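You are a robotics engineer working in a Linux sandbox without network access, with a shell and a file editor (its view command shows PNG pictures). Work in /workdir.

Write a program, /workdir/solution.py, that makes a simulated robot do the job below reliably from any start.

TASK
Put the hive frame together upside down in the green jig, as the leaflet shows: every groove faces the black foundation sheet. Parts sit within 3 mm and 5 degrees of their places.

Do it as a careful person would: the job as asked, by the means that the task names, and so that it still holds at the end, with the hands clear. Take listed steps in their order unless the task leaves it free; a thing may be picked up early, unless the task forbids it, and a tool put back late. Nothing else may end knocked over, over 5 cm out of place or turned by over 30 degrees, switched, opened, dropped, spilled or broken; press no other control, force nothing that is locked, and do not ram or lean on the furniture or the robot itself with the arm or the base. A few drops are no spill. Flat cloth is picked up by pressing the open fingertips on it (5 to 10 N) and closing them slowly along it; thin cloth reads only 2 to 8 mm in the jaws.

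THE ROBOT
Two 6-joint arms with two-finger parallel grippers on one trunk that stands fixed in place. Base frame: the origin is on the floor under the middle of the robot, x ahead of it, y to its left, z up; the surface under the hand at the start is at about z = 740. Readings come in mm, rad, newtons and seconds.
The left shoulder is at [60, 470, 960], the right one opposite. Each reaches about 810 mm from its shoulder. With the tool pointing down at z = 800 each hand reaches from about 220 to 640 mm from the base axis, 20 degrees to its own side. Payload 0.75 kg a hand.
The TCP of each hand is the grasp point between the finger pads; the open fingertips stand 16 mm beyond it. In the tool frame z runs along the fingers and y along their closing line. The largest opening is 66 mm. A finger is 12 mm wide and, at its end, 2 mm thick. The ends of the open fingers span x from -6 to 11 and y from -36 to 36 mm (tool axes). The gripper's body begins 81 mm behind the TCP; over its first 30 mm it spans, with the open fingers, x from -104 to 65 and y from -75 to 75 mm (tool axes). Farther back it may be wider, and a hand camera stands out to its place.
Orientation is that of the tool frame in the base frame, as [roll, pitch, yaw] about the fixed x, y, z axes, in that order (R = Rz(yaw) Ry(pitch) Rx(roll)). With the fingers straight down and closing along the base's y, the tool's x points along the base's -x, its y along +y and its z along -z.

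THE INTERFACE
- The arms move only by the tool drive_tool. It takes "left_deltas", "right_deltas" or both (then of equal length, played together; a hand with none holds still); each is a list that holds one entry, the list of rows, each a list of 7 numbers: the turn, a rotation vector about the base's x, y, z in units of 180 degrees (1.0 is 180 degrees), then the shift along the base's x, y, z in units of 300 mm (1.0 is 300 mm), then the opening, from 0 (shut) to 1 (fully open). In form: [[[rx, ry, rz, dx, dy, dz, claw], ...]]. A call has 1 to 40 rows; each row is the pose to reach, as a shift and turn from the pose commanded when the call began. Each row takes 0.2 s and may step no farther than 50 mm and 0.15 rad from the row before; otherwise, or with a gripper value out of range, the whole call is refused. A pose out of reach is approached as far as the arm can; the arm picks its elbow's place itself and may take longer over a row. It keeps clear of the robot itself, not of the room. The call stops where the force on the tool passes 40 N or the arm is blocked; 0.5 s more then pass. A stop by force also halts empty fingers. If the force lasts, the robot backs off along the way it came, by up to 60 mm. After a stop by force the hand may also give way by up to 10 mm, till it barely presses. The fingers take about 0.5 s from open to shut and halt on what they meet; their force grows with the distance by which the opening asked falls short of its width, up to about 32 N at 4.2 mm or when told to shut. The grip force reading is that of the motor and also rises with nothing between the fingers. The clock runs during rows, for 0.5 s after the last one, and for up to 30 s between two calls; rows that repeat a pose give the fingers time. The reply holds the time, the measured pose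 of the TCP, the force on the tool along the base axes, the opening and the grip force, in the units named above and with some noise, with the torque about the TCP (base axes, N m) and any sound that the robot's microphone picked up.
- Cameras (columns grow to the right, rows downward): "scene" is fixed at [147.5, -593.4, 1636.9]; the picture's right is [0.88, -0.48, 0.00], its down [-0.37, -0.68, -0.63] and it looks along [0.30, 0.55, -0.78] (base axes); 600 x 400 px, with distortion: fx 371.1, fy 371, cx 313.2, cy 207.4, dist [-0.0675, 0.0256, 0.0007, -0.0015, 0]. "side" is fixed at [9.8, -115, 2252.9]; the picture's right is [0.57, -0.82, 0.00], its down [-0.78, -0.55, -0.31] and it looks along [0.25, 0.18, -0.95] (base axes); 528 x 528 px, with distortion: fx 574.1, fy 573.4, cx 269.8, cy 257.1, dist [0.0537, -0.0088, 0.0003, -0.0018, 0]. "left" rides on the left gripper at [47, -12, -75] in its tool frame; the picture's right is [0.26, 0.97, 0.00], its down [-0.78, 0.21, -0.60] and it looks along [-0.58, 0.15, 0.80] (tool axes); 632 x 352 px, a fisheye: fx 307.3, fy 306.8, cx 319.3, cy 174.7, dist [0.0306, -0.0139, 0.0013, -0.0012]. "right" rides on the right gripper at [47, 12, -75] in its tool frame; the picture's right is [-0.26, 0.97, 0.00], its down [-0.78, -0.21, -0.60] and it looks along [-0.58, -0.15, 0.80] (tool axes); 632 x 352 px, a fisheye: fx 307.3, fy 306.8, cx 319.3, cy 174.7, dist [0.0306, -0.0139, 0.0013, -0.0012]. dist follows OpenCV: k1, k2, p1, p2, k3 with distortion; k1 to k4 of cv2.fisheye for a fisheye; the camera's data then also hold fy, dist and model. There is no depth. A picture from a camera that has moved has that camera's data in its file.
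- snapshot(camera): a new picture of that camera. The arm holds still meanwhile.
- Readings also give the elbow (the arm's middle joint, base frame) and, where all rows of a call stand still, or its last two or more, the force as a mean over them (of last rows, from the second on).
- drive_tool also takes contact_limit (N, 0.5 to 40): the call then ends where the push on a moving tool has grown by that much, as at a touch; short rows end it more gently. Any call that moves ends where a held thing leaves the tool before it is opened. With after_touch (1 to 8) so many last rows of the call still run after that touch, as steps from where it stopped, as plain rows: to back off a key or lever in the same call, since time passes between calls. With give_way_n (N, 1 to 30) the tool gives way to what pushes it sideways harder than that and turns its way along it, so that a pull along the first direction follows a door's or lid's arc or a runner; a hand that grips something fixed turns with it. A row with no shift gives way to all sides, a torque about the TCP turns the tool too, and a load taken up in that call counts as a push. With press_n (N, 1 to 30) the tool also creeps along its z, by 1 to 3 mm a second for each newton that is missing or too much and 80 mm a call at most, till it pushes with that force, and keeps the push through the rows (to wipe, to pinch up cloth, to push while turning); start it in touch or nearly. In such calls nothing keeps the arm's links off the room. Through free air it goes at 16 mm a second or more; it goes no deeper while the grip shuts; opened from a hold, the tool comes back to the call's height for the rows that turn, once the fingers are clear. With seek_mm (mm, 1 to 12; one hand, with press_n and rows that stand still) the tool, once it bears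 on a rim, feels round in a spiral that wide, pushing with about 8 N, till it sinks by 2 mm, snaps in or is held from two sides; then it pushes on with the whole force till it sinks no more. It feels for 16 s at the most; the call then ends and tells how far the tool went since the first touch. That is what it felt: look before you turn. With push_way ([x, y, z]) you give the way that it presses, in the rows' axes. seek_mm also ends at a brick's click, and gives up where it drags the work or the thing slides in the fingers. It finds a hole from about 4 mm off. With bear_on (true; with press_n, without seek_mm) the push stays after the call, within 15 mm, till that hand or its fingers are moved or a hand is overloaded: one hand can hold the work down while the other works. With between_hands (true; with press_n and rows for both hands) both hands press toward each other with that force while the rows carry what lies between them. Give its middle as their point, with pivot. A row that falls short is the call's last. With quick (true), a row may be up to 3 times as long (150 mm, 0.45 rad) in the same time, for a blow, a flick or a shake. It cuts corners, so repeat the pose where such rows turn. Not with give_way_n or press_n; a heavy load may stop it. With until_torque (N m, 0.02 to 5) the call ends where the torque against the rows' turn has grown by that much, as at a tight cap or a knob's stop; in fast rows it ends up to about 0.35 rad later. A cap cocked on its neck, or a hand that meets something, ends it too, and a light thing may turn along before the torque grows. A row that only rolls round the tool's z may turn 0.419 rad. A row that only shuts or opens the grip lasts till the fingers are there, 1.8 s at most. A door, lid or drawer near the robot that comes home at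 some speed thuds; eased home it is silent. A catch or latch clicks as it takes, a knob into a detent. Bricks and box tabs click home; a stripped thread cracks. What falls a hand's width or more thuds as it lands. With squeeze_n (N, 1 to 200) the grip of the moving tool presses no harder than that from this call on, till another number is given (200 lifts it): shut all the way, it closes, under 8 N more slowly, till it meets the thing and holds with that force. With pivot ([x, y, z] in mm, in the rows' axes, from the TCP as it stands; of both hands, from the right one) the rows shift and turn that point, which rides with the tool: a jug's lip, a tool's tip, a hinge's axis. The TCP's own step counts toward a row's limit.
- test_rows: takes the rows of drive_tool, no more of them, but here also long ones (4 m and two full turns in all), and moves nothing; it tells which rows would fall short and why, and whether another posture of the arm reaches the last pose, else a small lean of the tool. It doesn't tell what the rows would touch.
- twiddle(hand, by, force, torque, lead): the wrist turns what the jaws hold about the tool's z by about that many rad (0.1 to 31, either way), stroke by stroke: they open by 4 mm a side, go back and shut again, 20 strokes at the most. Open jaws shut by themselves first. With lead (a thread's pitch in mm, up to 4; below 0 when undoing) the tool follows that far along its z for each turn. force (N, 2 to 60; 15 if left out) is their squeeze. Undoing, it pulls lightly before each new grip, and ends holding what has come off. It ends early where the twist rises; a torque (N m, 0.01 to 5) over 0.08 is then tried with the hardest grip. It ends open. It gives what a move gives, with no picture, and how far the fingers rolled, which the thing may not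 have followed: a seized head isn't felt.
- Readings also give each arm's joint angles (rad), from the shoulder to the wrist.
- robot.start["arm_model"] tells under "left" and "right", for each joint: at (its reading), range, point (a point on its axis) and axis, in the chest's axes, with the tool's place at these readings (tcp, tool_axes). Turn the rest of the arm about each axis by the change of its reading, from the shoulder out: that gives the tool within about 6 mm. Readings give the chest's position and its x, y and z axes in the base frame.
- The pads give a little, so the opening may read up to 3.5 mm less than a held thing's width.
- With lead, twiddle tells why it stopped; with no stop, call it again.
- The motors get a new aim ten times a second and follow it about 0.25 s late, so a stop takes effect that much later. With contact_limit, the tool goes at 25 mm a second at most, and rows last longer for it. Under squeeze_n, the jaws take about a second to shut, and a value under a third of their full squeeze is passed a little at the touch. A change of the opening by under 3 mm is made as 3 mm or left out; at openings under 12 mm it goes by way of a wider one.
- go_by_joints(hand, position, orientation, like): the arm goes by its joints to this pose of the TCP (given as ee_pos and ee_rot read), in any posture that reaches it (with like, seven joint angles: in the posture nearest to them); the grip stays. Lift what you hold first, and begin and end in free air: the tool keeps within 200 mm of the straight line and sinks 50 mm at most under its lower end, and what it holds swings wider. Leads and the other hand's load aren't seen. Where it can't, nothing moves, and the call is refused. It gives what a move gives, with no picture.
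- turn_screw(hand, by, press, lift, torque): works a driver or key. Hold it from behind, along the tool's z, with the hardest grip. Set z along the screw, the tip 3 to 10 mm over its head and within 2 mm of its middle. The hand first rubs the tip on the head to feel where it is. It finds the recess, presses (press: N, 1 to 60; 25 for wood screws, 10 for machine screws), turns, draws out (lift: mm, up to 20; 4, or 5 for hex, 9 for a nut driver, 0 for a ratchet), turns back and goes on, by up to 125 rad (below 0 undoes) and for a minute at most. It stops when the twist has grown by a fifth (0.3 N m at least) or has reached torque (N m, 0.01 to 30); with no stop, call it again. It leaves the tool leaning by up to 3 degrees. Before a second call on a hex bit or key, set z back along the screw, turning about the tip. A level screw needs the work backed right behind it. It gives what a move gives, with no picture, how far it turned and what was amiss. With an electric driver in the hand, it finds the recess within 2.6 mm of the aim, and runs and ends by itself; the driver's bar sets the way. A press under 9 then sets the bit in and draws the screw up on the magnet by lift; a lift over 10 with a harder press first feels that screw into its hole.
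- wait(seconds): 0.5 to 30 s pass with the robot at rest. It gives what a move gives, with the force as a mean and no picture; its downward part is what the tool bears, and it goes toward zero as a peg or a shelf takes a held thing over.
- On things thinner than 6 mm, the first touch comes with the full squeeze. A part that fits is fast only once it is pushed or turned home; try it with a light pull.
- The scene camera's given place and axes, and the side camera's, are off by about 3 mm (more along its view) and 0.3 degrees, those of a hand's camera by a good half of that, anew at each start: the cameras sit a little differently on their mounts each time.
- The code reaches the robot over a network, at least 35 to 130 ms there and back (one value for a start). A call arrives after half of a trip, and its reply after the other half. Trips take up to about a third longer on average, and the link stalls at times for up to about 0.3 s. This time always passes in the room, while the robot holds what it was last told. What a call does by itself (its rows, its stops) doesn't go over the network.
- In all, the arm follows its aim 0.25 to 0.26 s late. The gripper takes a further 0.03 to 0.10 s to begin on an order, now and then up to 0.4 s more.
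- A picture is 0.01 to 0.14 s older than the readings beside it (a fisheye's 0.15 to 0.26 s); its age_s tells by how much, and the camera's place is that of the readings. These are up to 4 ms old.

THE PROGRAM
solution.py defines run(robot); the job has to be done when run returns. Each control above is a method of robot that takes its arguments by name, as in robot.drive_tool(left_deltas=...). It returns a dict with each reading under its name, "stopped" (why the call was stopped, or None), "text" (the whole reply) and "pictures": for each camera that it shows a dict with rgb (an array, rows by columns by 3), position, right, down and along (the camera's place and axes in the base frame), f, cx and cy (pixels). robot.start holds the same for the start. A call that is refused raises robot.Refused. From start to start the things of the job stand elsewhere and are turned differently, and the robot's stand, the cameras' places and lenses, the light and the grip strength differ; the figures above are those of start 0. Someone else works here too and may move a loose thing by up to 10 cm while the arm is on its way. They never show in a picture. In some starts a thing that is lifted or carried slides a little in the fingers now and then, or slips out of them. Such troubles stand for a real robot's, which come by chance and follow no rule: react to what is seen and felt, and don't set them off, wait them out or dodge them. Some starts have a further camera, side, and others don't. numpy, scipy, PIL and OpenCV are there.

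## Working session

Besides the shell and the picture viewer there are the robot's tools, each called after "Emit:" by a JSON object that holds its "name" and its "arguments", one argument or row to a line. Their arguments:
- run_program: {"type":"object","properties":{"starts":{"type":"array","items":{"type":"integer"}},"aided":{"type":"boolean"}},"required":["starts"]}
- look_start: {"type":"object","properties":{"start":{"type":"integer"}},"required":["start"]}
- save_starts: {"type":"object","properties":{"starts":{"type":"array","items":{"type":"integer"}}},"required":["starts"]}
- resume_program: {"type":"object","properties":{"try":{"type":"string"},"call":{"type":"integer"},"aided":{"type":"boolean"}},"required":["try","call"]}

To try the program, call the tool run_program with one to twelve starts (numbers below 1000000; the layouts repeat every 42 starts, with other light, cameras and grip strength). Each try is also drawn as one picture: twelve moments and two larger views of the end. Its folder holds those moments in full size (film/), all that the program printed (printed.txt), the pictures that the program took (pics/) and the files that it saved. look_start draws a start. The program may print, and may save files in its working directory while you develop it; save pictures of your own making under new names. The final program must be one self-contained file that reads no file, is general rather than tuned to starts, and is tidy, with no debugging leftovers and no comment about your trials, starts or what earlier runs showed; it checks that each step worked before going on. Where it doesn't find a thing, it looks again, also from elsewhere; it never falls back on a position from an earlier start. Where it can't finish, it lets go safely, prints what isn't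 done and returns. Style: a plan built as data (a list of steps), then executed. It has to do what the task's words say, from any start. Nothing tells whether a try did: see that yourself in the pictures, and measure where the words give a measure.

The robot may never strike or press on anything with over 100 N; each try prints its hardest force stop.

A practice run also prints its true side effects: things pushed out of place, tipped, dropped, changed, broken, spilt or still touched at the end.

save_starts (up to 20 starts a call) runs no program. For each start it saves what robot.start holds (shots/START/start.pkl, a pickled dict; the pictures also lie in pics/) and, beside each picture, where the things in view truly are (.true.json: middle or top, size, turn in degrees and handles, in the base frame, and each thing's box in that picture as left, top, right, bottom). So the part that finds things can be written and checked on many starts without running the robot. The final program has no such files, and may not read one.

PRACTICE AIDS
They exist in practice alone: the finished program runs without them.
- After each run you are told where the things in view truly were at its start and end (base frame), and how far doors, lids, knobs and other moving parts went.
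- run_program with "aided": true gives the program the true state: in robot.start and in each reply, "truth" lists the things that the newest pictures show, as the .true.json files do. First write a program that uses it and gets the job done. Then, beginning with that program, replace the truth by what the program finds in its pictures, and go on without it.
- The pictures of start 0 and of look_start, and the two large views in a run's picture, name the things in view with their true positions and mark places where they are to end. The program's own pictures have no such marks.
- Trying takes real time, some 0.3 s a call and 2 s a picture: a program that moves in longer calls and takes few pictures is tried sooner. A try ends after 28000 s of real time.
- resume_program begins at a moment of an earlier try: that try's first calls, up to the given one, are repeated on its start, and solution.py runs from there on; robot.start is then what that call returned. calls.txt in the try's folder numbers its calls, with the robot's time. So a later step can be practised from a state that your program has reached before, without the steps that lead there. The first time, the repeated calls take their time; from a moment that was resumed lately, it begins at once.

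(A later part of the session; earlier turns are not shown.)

Emit:
{"name": "run_program", "arguments": {
  "starts": [647,648,649,650,651,652,653,654,655,656,657,658],
  "aided": true
}}

```text
start 647: the program ran to its end; ended at 874 s after 366 calls; force stops 0; side effects: none; picture: runs/040_start647/film.png
truly, at the start (base frame, mm): frame top bar middle [431.0, -296.0, 769.0], turned -87.0 degrees; frame end bar middle [488.0, 425.0, 829.0], turned -120.0 degrees; frame end bar middle [439.0, 338.0, 829.0], turned -120.0 degrees; foundation sheet middle [520.0, 349.0, 820.0], turned -120.0 degrees; frame bottom bar middle [491.0, -293.0, 765.0], turned -87.0 degrees; frame parts rack middle [490.0, 366.0, 761.0], turned -120.0 degrees; bar rest middle [461.0, -295.0, 750.0], turned -87.0 degrees
truly, at the end (base frame, mm): frame top bar middle [539.0, 30.0, 764.0], turned 90.0 degrees; frame end bar middle [539.0, 128.0, 834.0], turned 0.0 degrees; frame end bar middle [539.0, -68.0, 834.0], turned 180.0 degrees; foundation sheet middle [539.0, 31.0, 837.0], turned 90.0 degrees; frame bottom bar middle [539.0, 31.0, 909.0], turned -90.0 degrees; frame parts rack middle [489.0, 366.0, 761.0], turned -120.0 degrees; bar rest middle [461.0, -295.0, 750.0], turned -87.0 degrees; queen cell cup middle [510.0, -545.0, 769.0], turned -90.0 degrees
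[874 c366] The frame is together.

start 648: the program ran to its end; ended at 946 s after 403 calls; force stops 0; side effects: none; picture: runs/040_start648/film.png
truly, at the start (base frame, mm): frame top bar middle [475.0, -306.0, 769.0], turned -74.0 degrees; frame end bar middle [497.0, 412.0, 829.0], turned -94.0 degrees; frame end bar middle [490.0, 312.0, 829.0], turned -94.0 degrees; foundation sheet middle [558.0, 357.0, 820.0], turned -94.0 degrees; frame bottom bar middle [532.0, -290.0, 765.0], turned -74.0 degrees; bar rest middle [503.0, -298.0, 750.0], turned -74.0 degrees
truly, at the end (base frame, mm): frame top bar middle [590.0, 30.0, 764.0], turned 90.0 degrees; frame end bar middle [591.0, 128.0, 835.0], turned 0.0 degrees; frame end bar middle [590.0, -68.0, 835.0], turned 180.0 degrees; foundation sheet middle [590.0, 29.0, 837.0], turned -90.0 degrees; frame bottom bar middle [590.0, 29.0, 909.0], turned -90.0 degrees; frame parts rack middle [523.0, 360.0, 761.0], turned -94.0 degrees; bar rest middle [503.0, -298.0, 750.0], turned -74.0 degrees; queen cell cup middle [560.0, -545.0, 769.0], turned -90.0 degrees
[946 c403] The frame is together.

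start 649: the program ran to its end; ended at 871 s after 362 calls; force stops 0; side effects: none; picture: runs/040_start649/film.png
truly, at the start (base frame, mm): frame top bar middle [487.0, -372.0, 769.0], turned -59.0 degrees; frame end bar middle [495.0, 322.0, 829.0], turned -89.0 degrees; frame end bar middle [497.0, 222.0, 829.0], turned -89.0 degrees; foundation sheet middle [561.0, 273.0, 820.0], turned -89.0 degrees; frame bottom bar middle [539.0, -341.0, 765.0], turned -59.0 degrees; bar rest middle [513.0, -356.0, 750.0], turned -59.0 degrees; frame parts rack middle [526.0, 272.0, 761.0], turned -89.0 degrees
truly, at the end (base frame, mm): frame top bar middle [590.0, -20.0, 764.0], turned 90.0 degrees; frame end bar middle [590.0, 78.0, 834.0], turned 0.0 degrees; frame end bar middle [590.0, -118.0, 834.0], turned 180.0 degrees; foundation sheet middle [590.0, -19.0, 837.0], turned -90.0 degrees; frame bottom bar middle [590.0, -19.0, 909.0], turned 90.0 degrees; bar rest middle [513.0, -356.0, 750.0], turned -59.0 degrees; frame parts rack middle [526.0, 272.0, 761.0], turned -89.0 degrees
[871 c362] The frame is together.

start 650: the program ran to its end; ended at 893 s after 374 calls; force stops 0; side effects: none; picture: runs/040_start650/film.png
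truly, at the start (base frame, mm): frame top bar middle [572.0, -408.0, 769.0], turned -69.0 degrees; frame end bar middle [507.0, 314.0, 829.0], turned -88.0 degrees; frame end bar middle [510.0, 214.0, 829.0], turned -88.0 degrees; foundation sheet middle [574.0, 266.0, 820.0], turned -88.0 degrees; frame bottom bar middle [628.0, -387.0, 765.0], turned -69.0 degrees; frame parts rack middle [539.0, 265.0, 761.0], turned -88.0 degrees; bar rest middle [600.0, -397.0, 750.0], turned -69.0 degrees
truly, at the end (base frame, mm): frame top bar middle [590.0, -70.0, 764.0], turned 90.0 degrees; frame end bar middle [589.0, 28.0, 835.0], turned 0.0 degrees; frame end bar middle [590.0, -168.0, 835.0], turned -180.0 degrees; foundation sheet middle [590.0, -69.0, 837.0], turned -90.0 degrees; frame bottom bar middle [590.0, -69.0, 909.0], turned 90.0 degrees; frame parts rack middle [539.0, 265.0, 761.0], turned -88.0 degrees; bar rest middle [600.0, -397.0, 750.0], turned -69.0 degrees
[893 c374] The frame is together.

start 651: the program ran to its end; ended at 905 s after 370 calls; force stops 0; side effects: none; picture: runs/040_start651/film.png
truly, at the start (base frame, mm): frame top bar middle [584.0, -307.0, 769.0], turned -107.0 degrees; frame end bar middle [442.0, 352.0, 829.0], turned -77.0 degrees; frame end bar middle [464.0, 255.0, 829.0], turned -77.0 degrees; foundation sheet middle [517.0, 318.0, 820.0], turned -77.0 degrees; frame bottom bar middle [641.0, -325.0, 765.0], turned -107.0 degrees; frame parts rack middle [483.0, 310.0, 761.0], turned -77.0 degrees; bar rest middle [612.0, -316.0, 750.0], turned -107.0 degrees
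truly, at the end (base frame, mm): frame top bar middle [540.0, 30.0, 764.0], turned -90.0 degrees; frame end bar middle [541.0, 128.0, 835.0], turned 0.0 degrees; frame end bar middle [540.0, -68.0, 835.0], turned -180.0 degrees; foundation sheet middle [541.0, 30.0, 837.0], turned -90.0 degrees; frame bottom bar middle [541.0, 29.0, 909.0], turned -90.0 degrees; frame parts rack middle [486.0, 312.0, 761.0], turned -74.0 degrees; queen cell cup middle [510.0, -545.0, 769.0], turned -90.0 degrees; bar rest middle [612.0, -316.0, 750.0], turned -107.0 degrees
[905 c370] The frame is together.

start 652: the program ran to its end; ended at 920 s after 375 calls; force stops 0; side effects: none; picture: runs/040_start652/film.png
truly, at the start (base frame, mm): frame top bar middle [409.0, -329.0, 769.0], turned -74.0 degrees; frame end bar middle [494.0, 350.0, 829.0], turned -114.0 degrees; frame end bar middle [454.0, 259.0, 829.0], turned -114.0 degrees; foundation sheet middle [533.0, 278.0, 820.0], turned -114.0 degrees; frame bottom bar middle [467.0, -312.0, 765.0], turned -74.0 degrees; frame parts rack middle [501.0, 293.0, 761.0], turned -114.0 degrees; bar rest middle [438.0, -321.0, 750.0], turned -74.0 degrees
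truly, at the end (base frame, mm): frame top bar middle [541.0, -20.0, 764.0], turned 90.0 degrees; frame end bar middle [541.0, 78.0, 834.0], turned 0.0 degrees; frame end bar middle [540.0, -118.0, 834.0], turned 180.0 degrees; foundation sheet middle [540.0, -20.0, 837.0], turned 90.0 degrees; frame bottom bar middle [540.0, -19.0, 909.0], turned 90.0 degrees; bar rest middle [438.0, -321.0, 750.0], turned -74.0 degrees; frame parts rack middle [502.0, 292.0, 761.0], turned -114.0 degrees
[920 c375] The frame is together.

start 653: the program ran to its end; ended at 929 s after 384 calls; force stops 0; side effects: none; picture: runs/040_start653/film.png
truly, at the start (base frame, mm): frame top bar middle [570.0, -305.0, 769.0], turned -82.0 degrees; frame end bar middle [445.0, 368.0, 829.0], turned -101.0 degrees; frame end bar middle [426.0, 270.0, 829.0], turned -101.0 degrees; foundation sheet middle [499.0, 307.0, 820.0], turned -101.0 degrees; frame bottom bar middle [629.0, -297.0, 765.0], turned -82.0 degrees; frame parts rack middle [465.0, 314.0, 761.0], turned -101.0 degrees; bar rest middle [599.0, -301.0, 750.0], turned -82.0 degrees
truly, at the end (base frame, mm): frame top bar middle [540.0, 30.0, 764.0], turned -90.0 degrees; frame end bar middle [540.0, 128.0, 834.0], turned 0.0 degrees; frame end bar middle [539.0, -68.0, 834.0], turned 180.0 degrees; foundation sheet middle [539.0, 29.0, 837.0], turned -90.0 degrees; frame bottom bar middle [539.0, 29.0, 909.0], turned -90.0 degrees; frame parts rack middle [465.0, 314.0, 761.0], turned -101.0 degrees; queen cell cup middle [510.0, -545.0, 769.0], turned -90.0 degrees; bar rest middle [599.0, -301.0, 750.0], turned -82.0 degrees
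[929 c384] The frame is together.

start 654: the program ran to its end; ended at 957 s after 389 calls; force stops 0; side effects: none; picture: runs/040_start654/film.png
truly, at the start (base frame, mm): frame top bar middle [471.0, -155.0, 769.0], turned -126.0 degrees; frame end bar middle [414.0, 497.0, 829.0], turned -73.0 degrees; frame end bar middle [442.0, 401.0, 829.0], turned -73.0 degrees; foundation sheet middle [490.0, 467.0, 820.0], turned -73.0 degrees; frame bottom bar middle [520.0, -190.0, 765.0], turned -126.0 degrees; frame parts rack middle [457.0, 457.0, 761.0], turned -73.0 degrees; bar rest middle [496.0, -172.0, 750.0], turned -126.0 degrees
truly, at the end (base frame, mm): frame top bar middle [540.0, 130.0, 764.0], turned -90.0 degrees; frame end bar middle [540.0, 228.0, 835.0], turned 0.0 degrees; frame end bar middle [540.0, 32.0, 835.0], turned -180.0 degrees; foundation sheet middle [540.0, 129.0, 837.0], turned -90.0 degrees; frame bottom bar middle [540.0, 129.0, 909.0], turned -90.0 degrees; queen cell cup middle [510.0, -445.0, 769.0], turned -90.0 degrees; frame parts rack middle [457.0, 457.0, 761.0], turned -73.0 degrees; queen cell cup middle [510.0, -495.0, 769.0], turned -90.0 degrees; queen cell cup middle [570.0, -470.0, 769.0], turned -90.0 degrees; queen cell cup middle [510.0, -545.0, 769.0], turned -90.0 degrees; cup rack middle [540.0, -495.0, 750.0], turned -90.0 degrees; bar rest middle [496.0, -172.0, 750.0], turned -126.0 degrees; queen cell cup middle [570.0, -520.0, 769.0], turned -90.0 degrees
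[957 c389] The frame is together.

start 655: the program ran to its end; ended at 1093 s after 433 calls; force stops 0; side effects: none; picture: runs/040_start655/film.png
truly, at the start (base frame, mm): frame top bar middle [411.0, -268.0, 769.0], turned -74.0 degrees; frame end bar middle [484.0, 358.0, 829.0], turned -69.0 degrees; frame end bar middle [521.0, 265.0, 829.0], turned -69.0 degrees; foundation sheet middle [563.0, 335.0, 820.0], turned -69.0 degrees; frame bottom bar middle [469.0, -251.0, 765.0], turned -74.0 degrees; bar rest middle [440.0, -259.0, 750.0], turned -74.0 degrees; frame parts rack middle [531.0, 322.0, 761.0], turned -69.0 degrees
truly, at the end (base frame, mm): frame top bar middle [540.0, 30.0, 764.0], turned 90.0 degrees; frame end bar middle [540.0, 128.0, 835.0], turned 0.0 degrees; frame end bar middle [541.0, -68.0, 835.0], turned 180.0 degrees; foundation sheet middle [540.0, 31.0, 837.0], turned -90.0 degrees; frame bottom bar middle [540.0, 31.0, 909.0], turned -90.0 degrees; bar rest middle [440.0, -259.0, 750.0], turned -74.0 degrees; frame parts rack middle [531.0, 323.0, 761.0], turned -69.0 degrees; queen cell cup middle [510.0, -545.0, 769.0], turned -90.0 degrees
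[92 c38] Trying to lay in the top bar: the top bar left the right hand.
[208 c73] Trying to lay in the top bar: the top bar left the right hand.
[1093 c433] The frame is together.

start 656: the program ran to its end; ended at 930 s after 379 calls; force stops 0; side effects: none; picture: runs/040_start656/film.png
truly, at the start (base frame, mm): frame top bar middle [447.0, -241.0, 769.0], turned -82.0 degrees; frame end bar middle [436.0, 414.0, 829.0], turned -114.0 degrees; frame end bar middle [395.0, 322.0, 829.0], turned -114.0 degrees; foundation sheet middle [475.0, 341.0, 820.0], turned -114.0 degrees; frame bottom bar middle [506.0, -232.0, 765.0], turned -82.0 degrees; frame parts rack middle [443.0, 356.0, 761.0], turned -114.0 degrees; bar rest middle [476.0, -237.0, 750.0], turned -82.0 degrees
truly, at the end (base frame, mm): frame top bar middle [540.0, 30.0, 764.0], turned -90.0 degrees; frame end bar middle [539.0, 128.0, 834.0], turned 0.0 degrees; frame end bar middle [541.0, -68.0, 834.0], turned 180.0 degrees; foundation sheet middle [540.0, 31.0, 837.0], turned 90.0 degrees; frame bottom bar middle [540.0, 31.0, 909.0], turned -90.0 degrees; frame parts rack middle [442.0, 357.0, 761.0], turned -114.0 degrees; bar rest middle [476.0, -237.0, 750.0], turned -82.0 degrees; queen cell cup middle [510.0, -545.0, 769.0], turned -90.0 degrees
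[930 c379] The frame is together.

start 657: the program ran to its end; ended at 918 s after 372 calls; force stops 0; side effects: none; picture: runs/040_start657/film.png
truly, at the start (base frame, mm): frame top bar middle [415.0, -287.0, 769.0], turned -84.0 degrees; frame end bar middle [433.0, 363.0, 829.0], turned -53.0 degrees; frame end bar middle [493.0, 283.0, 829.0], turned -53.0 degrees; foundation sheet middle [515.0, 362.0, 820.0], turned -53.0 degrees; frame bottom bar middle [475.0, -281.0, 765.0], turned -84.0 degrees; bar rest middle [445.0, -284.0, 750.0], turned -84.0 degrees; frame parts rack middle [487.0, 341.0, 761.0], turned -53.0 degrees
truly, at the end (base frame, mm): frame top bar middle [540.0, 30.0, 764.0], turned -90.0 degrees; frame end bar middle [540.0, 128.0, 835.0], turned 0.0 degrees; frame end bar middle [541.0, -68.0, 834.0], turned -180.0 degrees; foundation sheet middle [541.0, 29.0, 837.0], turned -90.0 degrees; frame bottom bar middle [541.0, 31.0, 909.0], turned -90.0 degrees; bar rest middle [445.0, -284.0, 750.0], turned -84.0 degrees; frame parts rack middle [487.0, 342.0, 761.0], turned -53.0 degrees; queen cell cup middle [510.0, -545.0, 769.0], turned -90.0 degrees
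[918 c372] The frame is together.

start 658: the program ran to its end; ended at 819 s after 347 calls; force stops 0; side effects: none; picture: runs/040_start658/film.png
truly, at the start (base frame, mm): frame top bar middle [455.0, -302.0, 769.0], turned -115.0 degrees; frame end bar middle [387.0, 242.0, 829.0], turned -97.0 degrees; frame end bar middle [375.0, 143.0, 829.0], turned -97.0 degrees; foundation sheet middle [445.0, 184.0, 820.0], turned -97.0 degrees; frame bottom bar middle [509.0, -328.0, 765.0], turned -115.0 degrees; bar rest middle [482.0, -315.0, 750.0], turned -115.0 degrees; frame parts rack middle [411.0, 189.0, 761.0], turned -97.0 degrees; queen cell cup middle [510.0, -545.0, 769.0], turned -90.0 degrees; hive frame leaflet middle [725.0, 6.0, 873.0], turned -89.0 degrees
truly, at the end (base frame, mm): frame top bar middle [540.0, 30.0, 764.0], turned -90.0 degrees; frame end bar middle [541.0, 128.0, 834.0], turned 0.0 degrees; frame end bar middle [539.0, -68.0, 835.0], turned 180.0 degrees; foundation sheet middle [540.0, 31.0, 837.0], turned -90.0 degrees; frame bottom bar middle [540.0, 31.0, 909.0], turned -90.0 degrees; bar rest middle [482.0, -315.0, 750.0], turned -115.0 degrees; frame parts rack middle [411.0, 189.0, 761.0], turned -97.0 degrees; queen cell cup middle [510.0, -545.0, 769.0], turned -90.0 degrees
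[819 c347] The frame is together.
```

```bash
cd /workdir; for d in runs/040_start*; do echo "== $d"; grep -E "creep (left|right) False|stir|seated\? .* False|Trying|nudge|rediscover [a-z]|set_down|GROOVE.*FLIP|\*\* " $d/trace.txt | sed -E 's/ +/ /g' | cut -c1-210 | head -12; grep "END peak" $d/trace.txt; done
```

```text
== runs/040_start647
END peak MB 389 cpu 100
== runs/040_start648
END peak MB 390 cpu 86
== runs/040_start649
END peak MB 389 cpu 80
== runs/040_start650
[ 527.1 c229] creep right False q3 1.66 turn [ 0.2 -0.7 -0.1] (0.8 0.8 51) (-0.2 0.1 44) (-0.0 0.2 39) (0.2 -0.3 32) (-0.3 0.0 26) (-0.2 0.1 19) (0.2 0.0 12) (0.9 0.1 10) (0.1 0.1 3) (0.1 0.3 1) (0.1 0.3 1) (0.
END peak MB 389 cpu 84
== runs/040_start651
[ 547.7 c220] creep right False q3 1.41 turn [ 0.3 -0.8 0.2] (0.5 0.5 50) (0.4 -0.1 44) (-0.2 -0.3 39) (1.0 0.1 35) (-1.0 -0.2 27) (-0.2 0.2 22) (0.6 0.5 15) (0.4 -0.1 10) (-0.6 -0.1 4) (0.7 0.7 1) (0.7 0.6 1) 
END peak MB 391 cpu 92
== runs/040_start652
[ 334.4 c138] creep left False q3 1.23 turn [-0.3 -0.5 -0.2] (-1.7 0.4 47) (0.9 0.5 43) (0.5 -0.7 38) (-0.2 -0.9 34) (1.1 0.2 28) (0.7 -0.2 23) (0.3 -0.2 16) (-0.1 -0.1 10) (-0.2 -0.3 4) (0.7 -0.7 1) (0.8 -0.8 
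END peak MB 364 cpu 88
== runs/040_start653
END peak MB 392 cpu 95
== runs/040_start654
END peak MB 389 cpu 97
== runs/040_start655
[ 92.3 c38] ** drive_tool ['right_deltas'] ['stopped in row 7 (right hand): the held thing left the tool; the commanded pose is now the measured one'] stopped in row 7 (right hand): the held thing left the tool
Trying to lay in the top bar: the top bar left the right hand.
[ 92.3 c38] rediscover top bar
[ 207.5 c73] ** drive_tool ['right_deltas'] ['stopped in row 8 (right hand): the held thing left the tool; the commanded pose is now the measured one'] stopped in row 8 (right hand): the held thing left the too
Trying to lay in the top bar: the top bar left the right hand.
[ 207.5 c73] rediscover top bar
END peak MB 369 cpu 182
== runs/040_start656
[ 351.1 c143] creep left False q3 1.45 turn [-0.3 -0.8 -0.1] (-0.7 0.5 50) (0.3 -0.4 45) (-0.0 0.3 39) (-0.1 0.3 33) (0.6 0.1 27) (-0.6 -0.5 21) (-1.0 0.0 15) (-0.6 0.0 8) (0.3 -0.7 2) (1.2 -0.4 1) (1.2 -0.4 1)
END peak MB 387 cpu 96
== runs/040_start657
END peak MB 387 cpu 93
== runs/040_start658
[ 331.5 c138] creep left False q3 1.12 turn [-0.2 -0.2 -0.1] (0.1 0.3 53) (0.0 -0.0 48) (0.4 -0.3 43) (-0.4 0.3 36) (0.4 -0.5 31) (0.0 0.0 25) (-0.1 -0.2 19) (-0.1 -0.2 13) (-0.2 -0.3 7) (-0.2 -0.5 1) (0.3 0.2 
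END peak MB 389 cpu 91
```

Emit:
{"name": "run_program", "arguments": {
  "starts": [659,660,661,663,666,667,669,671,707,749,679,678],
  "aided": true
}}

```text
start 659: the program ran to its end; ended at 902 s after 369 calls; force stops 0; side effects: none; picture: runs/041_start659/film.png
truly, at the start (base frame, mm): frame top bar middle [607.0, -357.0, 769.0], turned -125.0 degrees; frame end bar middle [441.0, 262.0, 829.0], turned -76.0 degrees; frame end bar middle [466.0, 165.0, 829.0], turned -76.0 degrees; foundation sheet middle [517.0, 230.0, 820.0], turned -76.0 degrees; frame bottom bar middle [656.0, -392.0, 765.0], turned -125.0 degrees
truly, at the end (base frame, mm): frame top bar middle [540.0, -70.0, 764.0], turned -90.0 degrees; frame end bar middle [540.0, 28.0, 835.0], turned 0.0 degrees; frame end bar middle [540.0, -168.0, 835.0], turned -180.0 degrees; foundation sheet middle [541.0, -70.0, 837.0], turned -90.0 degrees; frame bottom bar middle [540.0, -69.0, 909.0], turned -90.0 degrees; frame parts rack middle [483.0, 221.0, 761.0], turned -76.0 degrees
[902 c369] The frame is together.

start 660: the program ran to its end; ended at 1090 s after 443 calls; force stops 0; side effects: none; picture: runs/041_start660/film.png
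truly, at the start (base frame, mm): frame top bar middle [414.0, -143.0, 769.0], turned -113.0 degrees; frame end bar middle [515.0, 405.0, 829.0], turned -75.0 degrees; frame end bar middle [540.0, 309.0, 829.0], turned -75.0 degrees; foundation sheet middle [591.0, 373.0, 820.0], turned -75.0 degrees; frame bottom bar middle [469.0, -166.0, 765.0], turned -113.0 degrees; bar rest middle [442.0, -155.0, 750.0], turned -113.0 degrees; frame parts rack middle [557.0, 365.0, 761.0], turned -75.0 degrees
truly, at the end (base frame, mm): frame top bar middle [540.0, 80.0, 764.0], turned -90.0 degrees; frame end bar middle [541.0, 178.0, 835.0], turned 0.0 degrees; frame end bar middle [540.0, -18.0, 835.0], turned 180.0 degrees; foundation sheet middle [540.0, 80.0, 837.0], turned -91.0 degrees; frame bottom bar middle [541.0, 79.0, 909.0], turned -90.0 degrees; queen cell cup middle [510.0, -495.0, 769.0], turned -90.0 degrees; frame parts rack middle [558.0, 365.0, 761.0], turned -76.0 degrees; queen cell cup middle [510.0, -545.0, 769.0], turned -90.0 degrees; bar rest middle [442.0, -155.0, 750.0], turned -113.0 degrees; queen cell cup middle [570.0, -520.0, 769.0], turned -90.0 degrees
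[113 c41] Trying to lay in the top bar: the top bar left the right hand.
[1090 c443] The frame is together.

start 661: the program ran to its end; ended at 1184 s after 494 calls; force stops 0; side effects: none; picture: runs/041_start661/film.png
truly, at the start (base frame, mm): frame top bar middle [489.0, -239.0, 769.0], turned -70.0 degrees; frame end bar middle [523.0, 359.0, 829.0], turned -126.0 degrees; frame end bar middle [465.0, 278.0, 829.0], turned -126.0 degrees; foundation sheet middle [547.0, 280.0, 820.0], turned -126.0 degrees; frame bottom bar middle [546.0, -219.0, 765.0], turned -70.0 degrees; frame parts rack middle [518.0, 301.0, 761.0], turned -126.0 degrees; bar rest middle [518.0, -229.0, 750.0], turned -70.0 degrees
truly, at the end (base frame, mm): frame top bar middle [591.0, 30.0, 764.0], turned 90.0 degrees; frame end bar middle [590.0, 128.0, 835.0], turned 1.0 degrees; frame end bar middle [591.0, -68.0, 835.0], turned -180.0 degrees; foundation sheet middle [590.0, 30.0, 837.0], turned 90.0 degrees; frame bottom bar middle [591.0, 30.0, 909.0], turned -89.0 degrees; frame parts rack middle [520.0, 300.0, 761.0], turned -126.0 degrees; bar rest middle [518.0, -229.0, 750.0], turned -70.0 degrees; queen cell cup middle [560.0, -545.0, 769.0], turned -90.0 degrees
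[433 c178] Trying to stand the left end bar on it: the end bar A is not in its seat.
[976 c411] Trying to slide in the sheet: the sheet was not seen in its seat.
[1184 c494] The frame is together.

start 663: the program ran to its end; ended at 915 s after 393 calls; force stops 0; side effects: none; picture: runs/041_start663/film.png
truly, at the start (base frame, mm): frame top bar middle [456.0, -217.0, 769.0], turned -72.0 degrees; frame end bar middle [539.0, 490.0, 829.0], turned -73.0 degrees; frame end bar middle [569.0, 395.0, 829.0], turned -73.0 degrees; foundation sheet middle [616.0, 462.0, 820.0], turned -73.0 degrees; frame bottom bar middle [513.0, -198.0, 765.0], turned -72.0 degrees; bar rest middle [485.0, -208.0, 750.0], turned -72.0 degrees
truly, at the end (base frame, mm): frame top bar middle [541.0, 130.0, 764.0], turned 90.0 degrees; frame end bar middle [541.0, 228.0, 834.0], turned 0.0 degrees; frame end bar middle [541.0, 32.0, 834.0], turned -180.0 degrees; foundation sheet middle [541.0, 130.0, 837.0], turned -90.0 degrees; frame bottom bar middle [541.0, 129.0, 909.0], turned -90.0 degrees; queen cell cup middle [510.0, -445.0, 769.0], turned -90.0 degrees; queen cell cup middle [510.0, -495.0, 769.0], turned -90.0 degrees; bar rest middle [485.0, -208.0, 750.0], turned -72.0 degrees; queen cell cup middle [570.0, -470.0, 769.0], turned -90.0 degrees; queen cell cup middle [510.0, -545.0, 769.0], turned -90.0 degrees; cup rack middle [540.0, -495.0, 750.0], turned -90.0 degrees; queen cell cup middle [570.0, -520.0, 769.0], turned -90.0 degrees; frame parts rack middle [586.0, 453.0, 761.0], turned -71.0 degrees
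[78 c27] Trying to lay in the top bar: the top bar is not where it was.
[915 c393] The frame is together.

start 666: the program ran to its end; ended at 989 s after 404 calls; force stops 0; side effects: none; picture: runs/041_start666/film.png
truly, at the start (base frame, mm): frame top bar middle [635.0, -410.0, 769.0], turned -73.0 degrees; frame end bar middle [485.0, 316.0, 829.0], turned -112.0 degrees; frame end bar middle [448.0, 223.0, 829.0], turned -112.0 degrees; foundation sheet middle [527.0, 245.0, 820.0], turned -112.0 degrees; frame bottom bar middle [692.0, -391.0, 765.0], turned -73.0 degrees; queen cell cup middle [510.0, -695.0, 769.0], turned -90.0 degrees; queen cell cup middle [510.0, -745.0, 769.0], turned -90.0 degrees; queen cell cup middle [510.0, -645.0, 769.0], turned -90.0 degrees; cup rack middle [540.0, -695.0, 750.0], turned -90.0 degrees; queen cell cup middle [570.0, -720.0, 769.0], turned -90.0 degrees; queen cell cup middle [570.0, -670.0, 769.0], turned -90.0 degrees; cell bar middle [425.0, -960.0, 751.0], turned -90.0 degrees
truly, at the end (base frame, mm): frame top bar middle [541.0, -70.0, 764.0], turned 90.0 degrees; frame end bar middle [541.0, 29.0, 835.0], turned 0.0 degrees; frame end bar middle [541.0, -168.0, 834.0], turned -180.0 degrees; foundation sheet middle [540.0, -70.0, 837.0], turned 90.0 degrees; frame bottom bar middle [541.0, -69.0, 909.0], turned 90.0 degrees; frame parts rack middle [495.0, 258.0, 761.0], turned -112.0 degrees
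[989 c404] The frame is together.

start 667: the program ran to its end; ended at 872 s after 367 calls; force stops 0; side effects: none; picture: runs/041_start667/film.png
truly, at the start (base frame, mm): frame top bar middle [614.0, -304.0, 769.0], turned -91.0 degrees; frame end bar middle [555.0, 376.0, 829.0], turned -125.0 degrees; frame end bar middle [497.0, 295.0, 829.0], turned -125.0 degrees; foundation sheet middle [579.0, 298.0, 820.0], turned -125.0 degrees; frame bottom bar middle [674.0, -305.0, 765.0], turned -91.0 degrees; queen cell cup middle [510.0, -645.0, 769.0], turned -90.0 degrees; queen cell cup middle [510.0, -595.0, 769.0], turned -90.0 degrees; queen cell cup middle [510.0, -545.0, 769.0], turned -90.0 degrees; cell bar middle [425.0, -860.0, 751.0], turned -90.0 degrees; queen cell cup middle [570.0, -620.0, 769.0], turned -90.0 degrees; cup rack middle [540.0, -595.0, 750.0], turned -90.0 degrees; queen cell cup middle [570.0, -570.0, 769.0], turned -90.0 degrees; frame parts rack middle [551.0, 318.0, 761.0], turned -125.0 degrees
truly, at the end (base frame, mm): frame top bar middle [541.0, 30.0, 764.0], turned -90.0 degrees; frame end bar middle [541.0, 128.0, 834.0], turned 0.0 degrees; frame end bar middle [541.0, -68.0, 834.0], turned 180.0 degrees; foundation sheet middle [541.0, 29.0, 837.0], turned 90.0 degrees; frame bottom bar middle [541.0, 31.0, 909.0], turned -90.0 degrees; frame parts rack middle [549.0, 319.0, 761.0], turned -125.0 degrees; queen cell cup middle [510.0, -545.0, 769.0], turned -90.0 degrees
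[872 c367] The frame is together.

start 669: the program ran to its end; ended at 890 s after 367 calls; force stops 0; side effects: none; picture: runs/041_start669/film.png
truly, at the start (base frame, mm): frame top bar middle [506.0, -303.0, 769.0], turned -116.0 degrees; frame end bar middle [492.0, 367.0, 829.0], turned -88.0 degrees; frame end bar middle [495.0, 267.0, 829.0], turned -88.0 degrees; foundation sheet middle [558.0, 320.0, 820.0], turned -88.0 degrees; frame bottom bar middle [560.0, -329.0, 765.0], turned -116.0 degrees; bar rest middle [533.0, -316.0, 750.0], turned -116.0 degrees
truly, at the end (base frame, mm): frame top bar middle [540.0, 30.0, 764.0], turned -90.0 degrees; frame end bar middle [539.0, 128.0, 835.0], turned 0.0 degrees; frame end bar middle [540.0, -67.0, 835.0], turned -180.0 degrees; foundation sheet middle [539.0, 30.0, 837.0], turned -90.0 degrees; frame bottom bar middle [540.0, 30.0, 909.0], turned -90.0 degrees; frame parts rack middle [522.0, 318.0, 761.0], turned -87.0 degrees; bar rest middle [533.0, -316.0, 750.0], turned -116.0 degrees; queen cell cup middle [510.0, -545.0, 769.0], turned -90.0 degrees
[890 c367] The frame is together.

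start 671: the program ran to its end; ended at 923 s after 380 calls; force stops 0; side effects: none; picture: runs/041_start671/film.png
truly, at the start (base frame, mm): frame top bar middle [473.0, -287.0, 769.0], turned -98.0 degrees; frame end bar middle [507.0, 293.0, 829.0], turned -84.0 degrees; frame end bar middle [517.0, 194.0, 829.0], turned -84.0 degrees; foundation sheet middle [577.0, 250.0, 820.0], turned -84.0 degrees; frame bottom bar middle [532.0, -295.0, 765.0], turned -98.0 degrees; bar rest middle [503.0, -291.0, 750.0], turned -98.0 degrees; frame parts rack middle [542.0, 246.0, 761.0], turned -84.0 degrees
truly, at the end (base frame, mm): frame top bar middle [590.0, -20.0, 764.0], turned -90.0 degrees; frame end bar middle [589.0, 78.0, 835.0], turned 0.0 degrees; frame end bar middle [591.0, -118.0, 835.0], turned -180.0 degrees; foundation sheet middle [590.0, -19.0, 837.0], turned -90.0 degrees; frame bottom bar middle [590.0, -19.0, 909.0], turned -90.0 degrees; bar rest middle [503.0, -291.0, 750.0], turned -98.0 degrees; frame parts rack middle [542.0, 246.0, 761.0], turned -84.0 degrees
[923 c380] The frame is together.

start 707: the program ran to its end; ended at 923 s after 402 calls; force stops 0; side effects: none; picture: runs/041_start707/film.png
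truly, at the start (base frame, mm): frame top bar middle [534.0, -187.0, 769.0], turned -96.0 degrees; frame end bar middle [497.0, 424.0, 829.0], turned -55.0 degrees; frame end bar middle [555.0, 342.0, 829.0], turned -55.0 degrees; foundation sheet middle [579.0, 421.0, 820.0], turned -55.0 degrees; frame bottom bar middle [593.0, -193.0, 765.0], turned -96.0 degrees; bar rest middle [563.0, -190.0, 750.0], turned -96.0 degrees; frame parts rack middle [551.0, 400.0, 761.0], turned -55.0 degrees
truly, at the end (base frame, mm): frame top bar middle [640.0, 80.0, 764.0], turned -90.0 degrees; frame end bar middle [641.0, 178.0, 834.0], turned 0.0 degrees; frame end bar middle [639.0, -18.0, 834.0], turned -180.0 degrees; foundation sheet middle [640.0, 80.0, 837.0], turned -90.0 degrees; frame bottom bar middle [640.0, 80.0, 909.0], turned -90.0 degrees; frame parts rack middle [551.0, 401.0, 761.0], turned -55.0 degrees; queen cell cup middle [610.0, -495.0, 769.0], turned -90.0 degrees; bar rest middle [563.0, -190.0, 750.0], turned -96.0 degrees
[923 c402] The frame is together.

start 749: the program ran to its end; ended at 1072 s after 460 calls; force stops 0; side effects: none; picture: runs/041_start749/film.png
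truly, at the start (base frame, mm): frame top bar middle [534.0, -187.0, 769.0], turned -96.0 degrees; frame end bar middle [497.0, 424.0, 829.0], turned -55.0 degrees; frame end bar middle [555.0, 342.0, 829.0], turned -55.0 degrees; foundation sheet middle [579.0, 421.0, 820.0], turned -55.0 degrees; frame bottom bar middle [593.0, -193.0, 765.0], turned -96.0 degrees; bar rest middle [563.0, -190.0, 750.0], turned -96.0 degrees
truly, at the end (base frame, mm): frame top bar middle [640.0, 80.0, 764.0], turned -90.0 degrees; frame end bar middle [641.0, 178.0, 834.0], turned 0.0 degrees; frame end bar middle [640.0, -19.0, 835.0], turned 180.0 degrees; foundation sheet middle [640.0, 79.0, 837.0], turned -91.0 degrees; frame bottom bar middle [641.0, 79.0, 909.0], turned -90.0 degrees; frame parts rack middle [551.0, 401.0, 761.0], turned -55.0 degrees; queen cell cup middle [610.0, -495.0, 769.0], turned -90.0 degrees
[628 c267] Trying to stand the right end bar on it: the end bar B did not go in.
[1072 c460] The frame is together.

start 679: the program ran to its end; ended at 950 s after 390 calls; force stops 0; side effects: none; picture: runs/041_start679/film.png
truly, at the start (base frame, mm): frame top bar middle [509.0, -272.0, 769.0], turned -75.0 degrees; frame end bar middle [505.0, 410.0, 829.0], turned -99.0 degrees; frame end bar middle [490.0, 312.0, 829.0], turned -99.0 degrees; foundation sheet middle [562.0, 351.0, 820.0], turned -99.0 degrees; frame bottom bar middle [567.0, -256.0, 765.0], turned -75.0 degrees; bar rest middle [538.0, -264.0, 750.0], turned -75.0 degrees
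truly, at the end (base frame, mm): frame top bar middle [540.0, 80.0, 764.0], turned -90.0 degrees; frame end bar middle [541.0, 178.0, 835.0], turned 0.0 degrees; frame end bar middle [540.0, -18.0, 835.0], turned -180.0 degrees; foundation sheet middle [540.0, 81.0, 837.0], turned -90.0 degrees; frame bottom bar middle [540.0, 79.0, 909.0], turned -90.0 degrees; frame parts rack middle [530.0, 356.0, 761.0], turned -97.0 degrees; queen cell cup middle [510.0, -495.0, 769.0], turned -90.0 degrees; bar rest middle [538.0, -264.0, 750.0], turned -75.0 degrees; queen cell cup middle [510.0, -545.0, 769.0], turned -90.0 degrees; queen cell cup middle [570.0, -520.0, 769.0], turned -90.0 degrees
[950 c390] The frame is together.

start 678: the program ran to its end; ended at 889 s after 370 calls; force stops 0; side effects: none; picture: runs/041_start678/film.png
truly, at the start (base frame, mm): frame top bar middle [404.0, -330.0, 769.0], turned -67.0 degrees; frame end bar middle [394.0, 276.0, 829.0], turned -63.0 degrees; frame end bar middle [439.0, 187.0, 829.0], turned -63.0 degrees; foundation sheet middle [474.0, 261.0, 820.0], turned -63.0 degrees; frame bottom bar middle [459.0, -307.0, 765.0], turned -67.0 degrees; bar rest middle [431.0, -319.0, 750.0], turned -67.0 degrees; frame parts rack middle [443.0, 245.0, 761.0], turned -63.0 degrees; hive frame leaflet middle [759.0, -89.0, 873.0], turned -103.0 degrees
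truly, at the end (base frame, mm): frame top bar middle [540.0, -20.0, 764.0], turned 90.0 degrees; frame end bar middle [540.0, 78.0, 835.0], turned 0.0 degrees; frame end bar middle [539.0, -118.0, 834.0], turned 180.0 degrees; foundation sheet middle [540.0, -19.0, 837.0], turned -90.0 degrees; frame bottom bar middle [540.0, -20.0, 909.0], turned -90.0 degrees; bar rest middle [431.0, -319.0, 750.0], turned -67.0 degrees; frame parts rack middle [445.0, 246.0, 761.0], turned -63.0 degrees
[889 c370] The frame is together.
```

```bash
cd /workdir; awk '/c15[0-9]\]|c16[0-9]\]|c17[0-9]\]|c18[0-9]\]|c19[0-9]\]|c20[0-9]\]|Trying to stand/' runs/041_start661/trace.txt | sed -E 's/ +/ /g' | grep -v " jig: " | cut -c1-330
```

```text
[ 398.8 c163] creep left False q3 1.04 turn [-0.2 -0.4 0.1] (1.2 -0.0 38) (1.3 -0.1 35) (0.2 -0.3 29) (-0.2 -0.4 23) (0.9 -0.4 17) (0.4 -0.1 10) (-0.1 0.1 4) (-0.3 -0.2 1) (1.0 -0.6 2) (0.7 -0.9 1) (1.1 -0.9 1) (1.1 -0.7 1) (0.4 -0.1 1) (-0.5 0.4 1)
[ 398.8 c164] #42 left top bar: True n12 m0.83 f1.00 s0 moved [ 0. 0. -0.] g14.6
[ 398.8 c164] watch right end bar A 1.0 2
[ 402.4 c166] #43 right top bar: True n256 m0.96 f1.00 s1 moved [ 0. -0. 0.1] g14.6
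[ 402.4 c166] #43 right end bar A: True n48 m0.92 f1.00 s0 moved [ 0.5 -0.2 0.1] g7.0
[ 406.3 c168] #44 right top bar: True n133 m1.00 f1.00 s1 moved [-0.1 0. 0. ] g14.6
[ 406.3 c168] #44 right end bar A: True n51 m0.84 f0.92 s1 moved [ 0.1 0. -0.1] g8.0
[ 406.3 c168] watch -> True (1.3s cpu)
[ 406.3 c168] height end bar A
[ 406.3 c168] height -> 1.3 (0.0s cpu)
[ 406.3 c168] lower -> True (1.8s cpu)
[ 406.3 c168] height end bar A
[ 406.3 c168] height -> 1.3 (0.0s cpu)
[ 406.3 c168] let_go left 9.8
[ 410.5 c171] #45 left end bar A: True n109 m0.99 f1.00 s1 moved [ 1.1 0.3 -1.4] g8.0
[ 410.5 c171] watch right end bar A 0.5 3
[ 416.3 c173] #46 right top bar: True n58 m0.73 f0.99 s0 moved [-0.1 0.1 -0.1] g14.6
[ 416.3 c173] #46 right end bar A: True n119 m0.98 f1.00 s1 moved [ 0.7 -0.1 0.3] g9.0
[ 421.0 c175] #47 right top bar: True n130 m1.00 f1.00 s1 moved [-0. 0. -0.] g14.6
[ 421.0 c175] #47 right end bar A: True n83 m0.97 f1.00 s1 moved [0.1 0.2 0.2] g10.0
[ 433.4 c178] #48 right top bar: True n13 m0.86 f1.00 s0 moved [ 0. -0. -0.] g14.6
[ 433.4 c178] #48 right end bar A: True n74 m0.59 f0.92 s0 | n64 m0.61 f0.91 s0 | n44 m0.76 f0.98 s1 moved [-1.3 1.7 -1.1] g10.0
[ 433.4 c178] watch -> True (2.2s cpu)
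[ 433.4 c178] seated? end bar A False [-3.8 0.9 -0.1] 6.2 deg
Trying to stand the left end bar on it: the end bar A is not in its seat.
[ 433.4 c178] locate end bar A
[ 433.4 c178] inspect left end bar A
[ 441.3 c181] #49 left top bar: True n242 m0.96 f1.00 s2 moved [ 0. 0. -0.] g14.6
[ 441.3 c181] #49 left end bar A: True n105 m0.75 f1.00 s1 moved [-2. -0.6 -1.8] g11.0
[ 441.3 c181] inspect -> True (0.6s cpu)
[ 441.3 c181] seated? end bar A False [-1.6 0.9 1.6] 5.5 deg
[ 441.3 c181] choose_grasp end bar A
[ 441.3 c181] choose_grasp -> (left, G(p=[ -2. -0. 107.] z=[ 0.8 0. -0.6] x=[-0.6 0. -0.8] w=9.6 c=0.03)) (1.2s cpu)
[ 441.3 c181] close_in left end bar A G(p=[ -2. -0. 107.] z=[ 0.8 0. -0.6] x=[-0.6 0. -0.8] w=9.6 c=0.03) 0.0
[ 441.3 c181] park right
[ 458.3 c185] #50 left end bar A: True n95 m0.40 f1.00 s0 | n91 m0.76 f1.00 s2 | n89 m0.47 f1.00 s1 moved [ 0.8 -0.4 -1. ] g11.0
[ 479.1 c196] creep left True q3 1.33 turn [-0.1 -0. -0.1] (-33.0 -1.5 27) (-27.2 -3.4 26) (-23.6 -2.4 22) (-20.0 -1.6 16) (-15.9 -1.0 13) (-10.5 0.3 9) (-6.2 -1.1 5) (-0.7 -0.1 2) (-0.8 -0.0 1) (-0.9 -0.5 -1)
[ 479.1 c196] grip left end bar A 9.6 0.0
[ 480.9 c197] grip -> True (0.0s cpu)
[ 483.7 c199] lift_clear left end bar A
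[ 483.7 c199] inspect right end bar A
[ 490.1 c201] #52 right top bar: True n208 m0.98 f1.00 s1 moved [-0.1 -0.1 0.1] g14.6
[ 490.1 c201] #52 right end bar A: True n162 m0.96 f1.00 s1 moved [ 0.8 -2.7 0.7] g12.0
[ 490.1 c201] inspect -> True (0.5s cpu)
[ 490.1 c201] choose_hand_over left end bar A 0.0
[ 490.1 c201] choose_hand_over -> None (0.0s cpu)
[ 490.1 c201] put left end bar A Way(c=0.00 s=0 roll=0.00 drop=0)
[ 492.3 c203] watch right end bar A 0.5 4
[ 492.3 c204] #54 right top bar: True n205 m0.98 f1.00 s1 moved [-0. -0. 0.] g14.6
[ 492.3 c204] #54 right end bar A: True n175 m0.98 f1.00 s0 moved [-0.6 -0. -0.4] g13.0
[ 502.1 c206] #55 right top bar: True n84 m0.96 f1.00 s0 moved [-0.1 0. -0. ] g14.6
[ 502.1 c206] #55 right end bar A: True n75 m0.75 f1.00 s1 moved [-0.1 0.2 -0.1] g14.0
[ 507.9 c208] #56 right end bar A: True n164 m0.86 f1.00 s3 moved [-0.5 0.8 -0.3] g15.0
```

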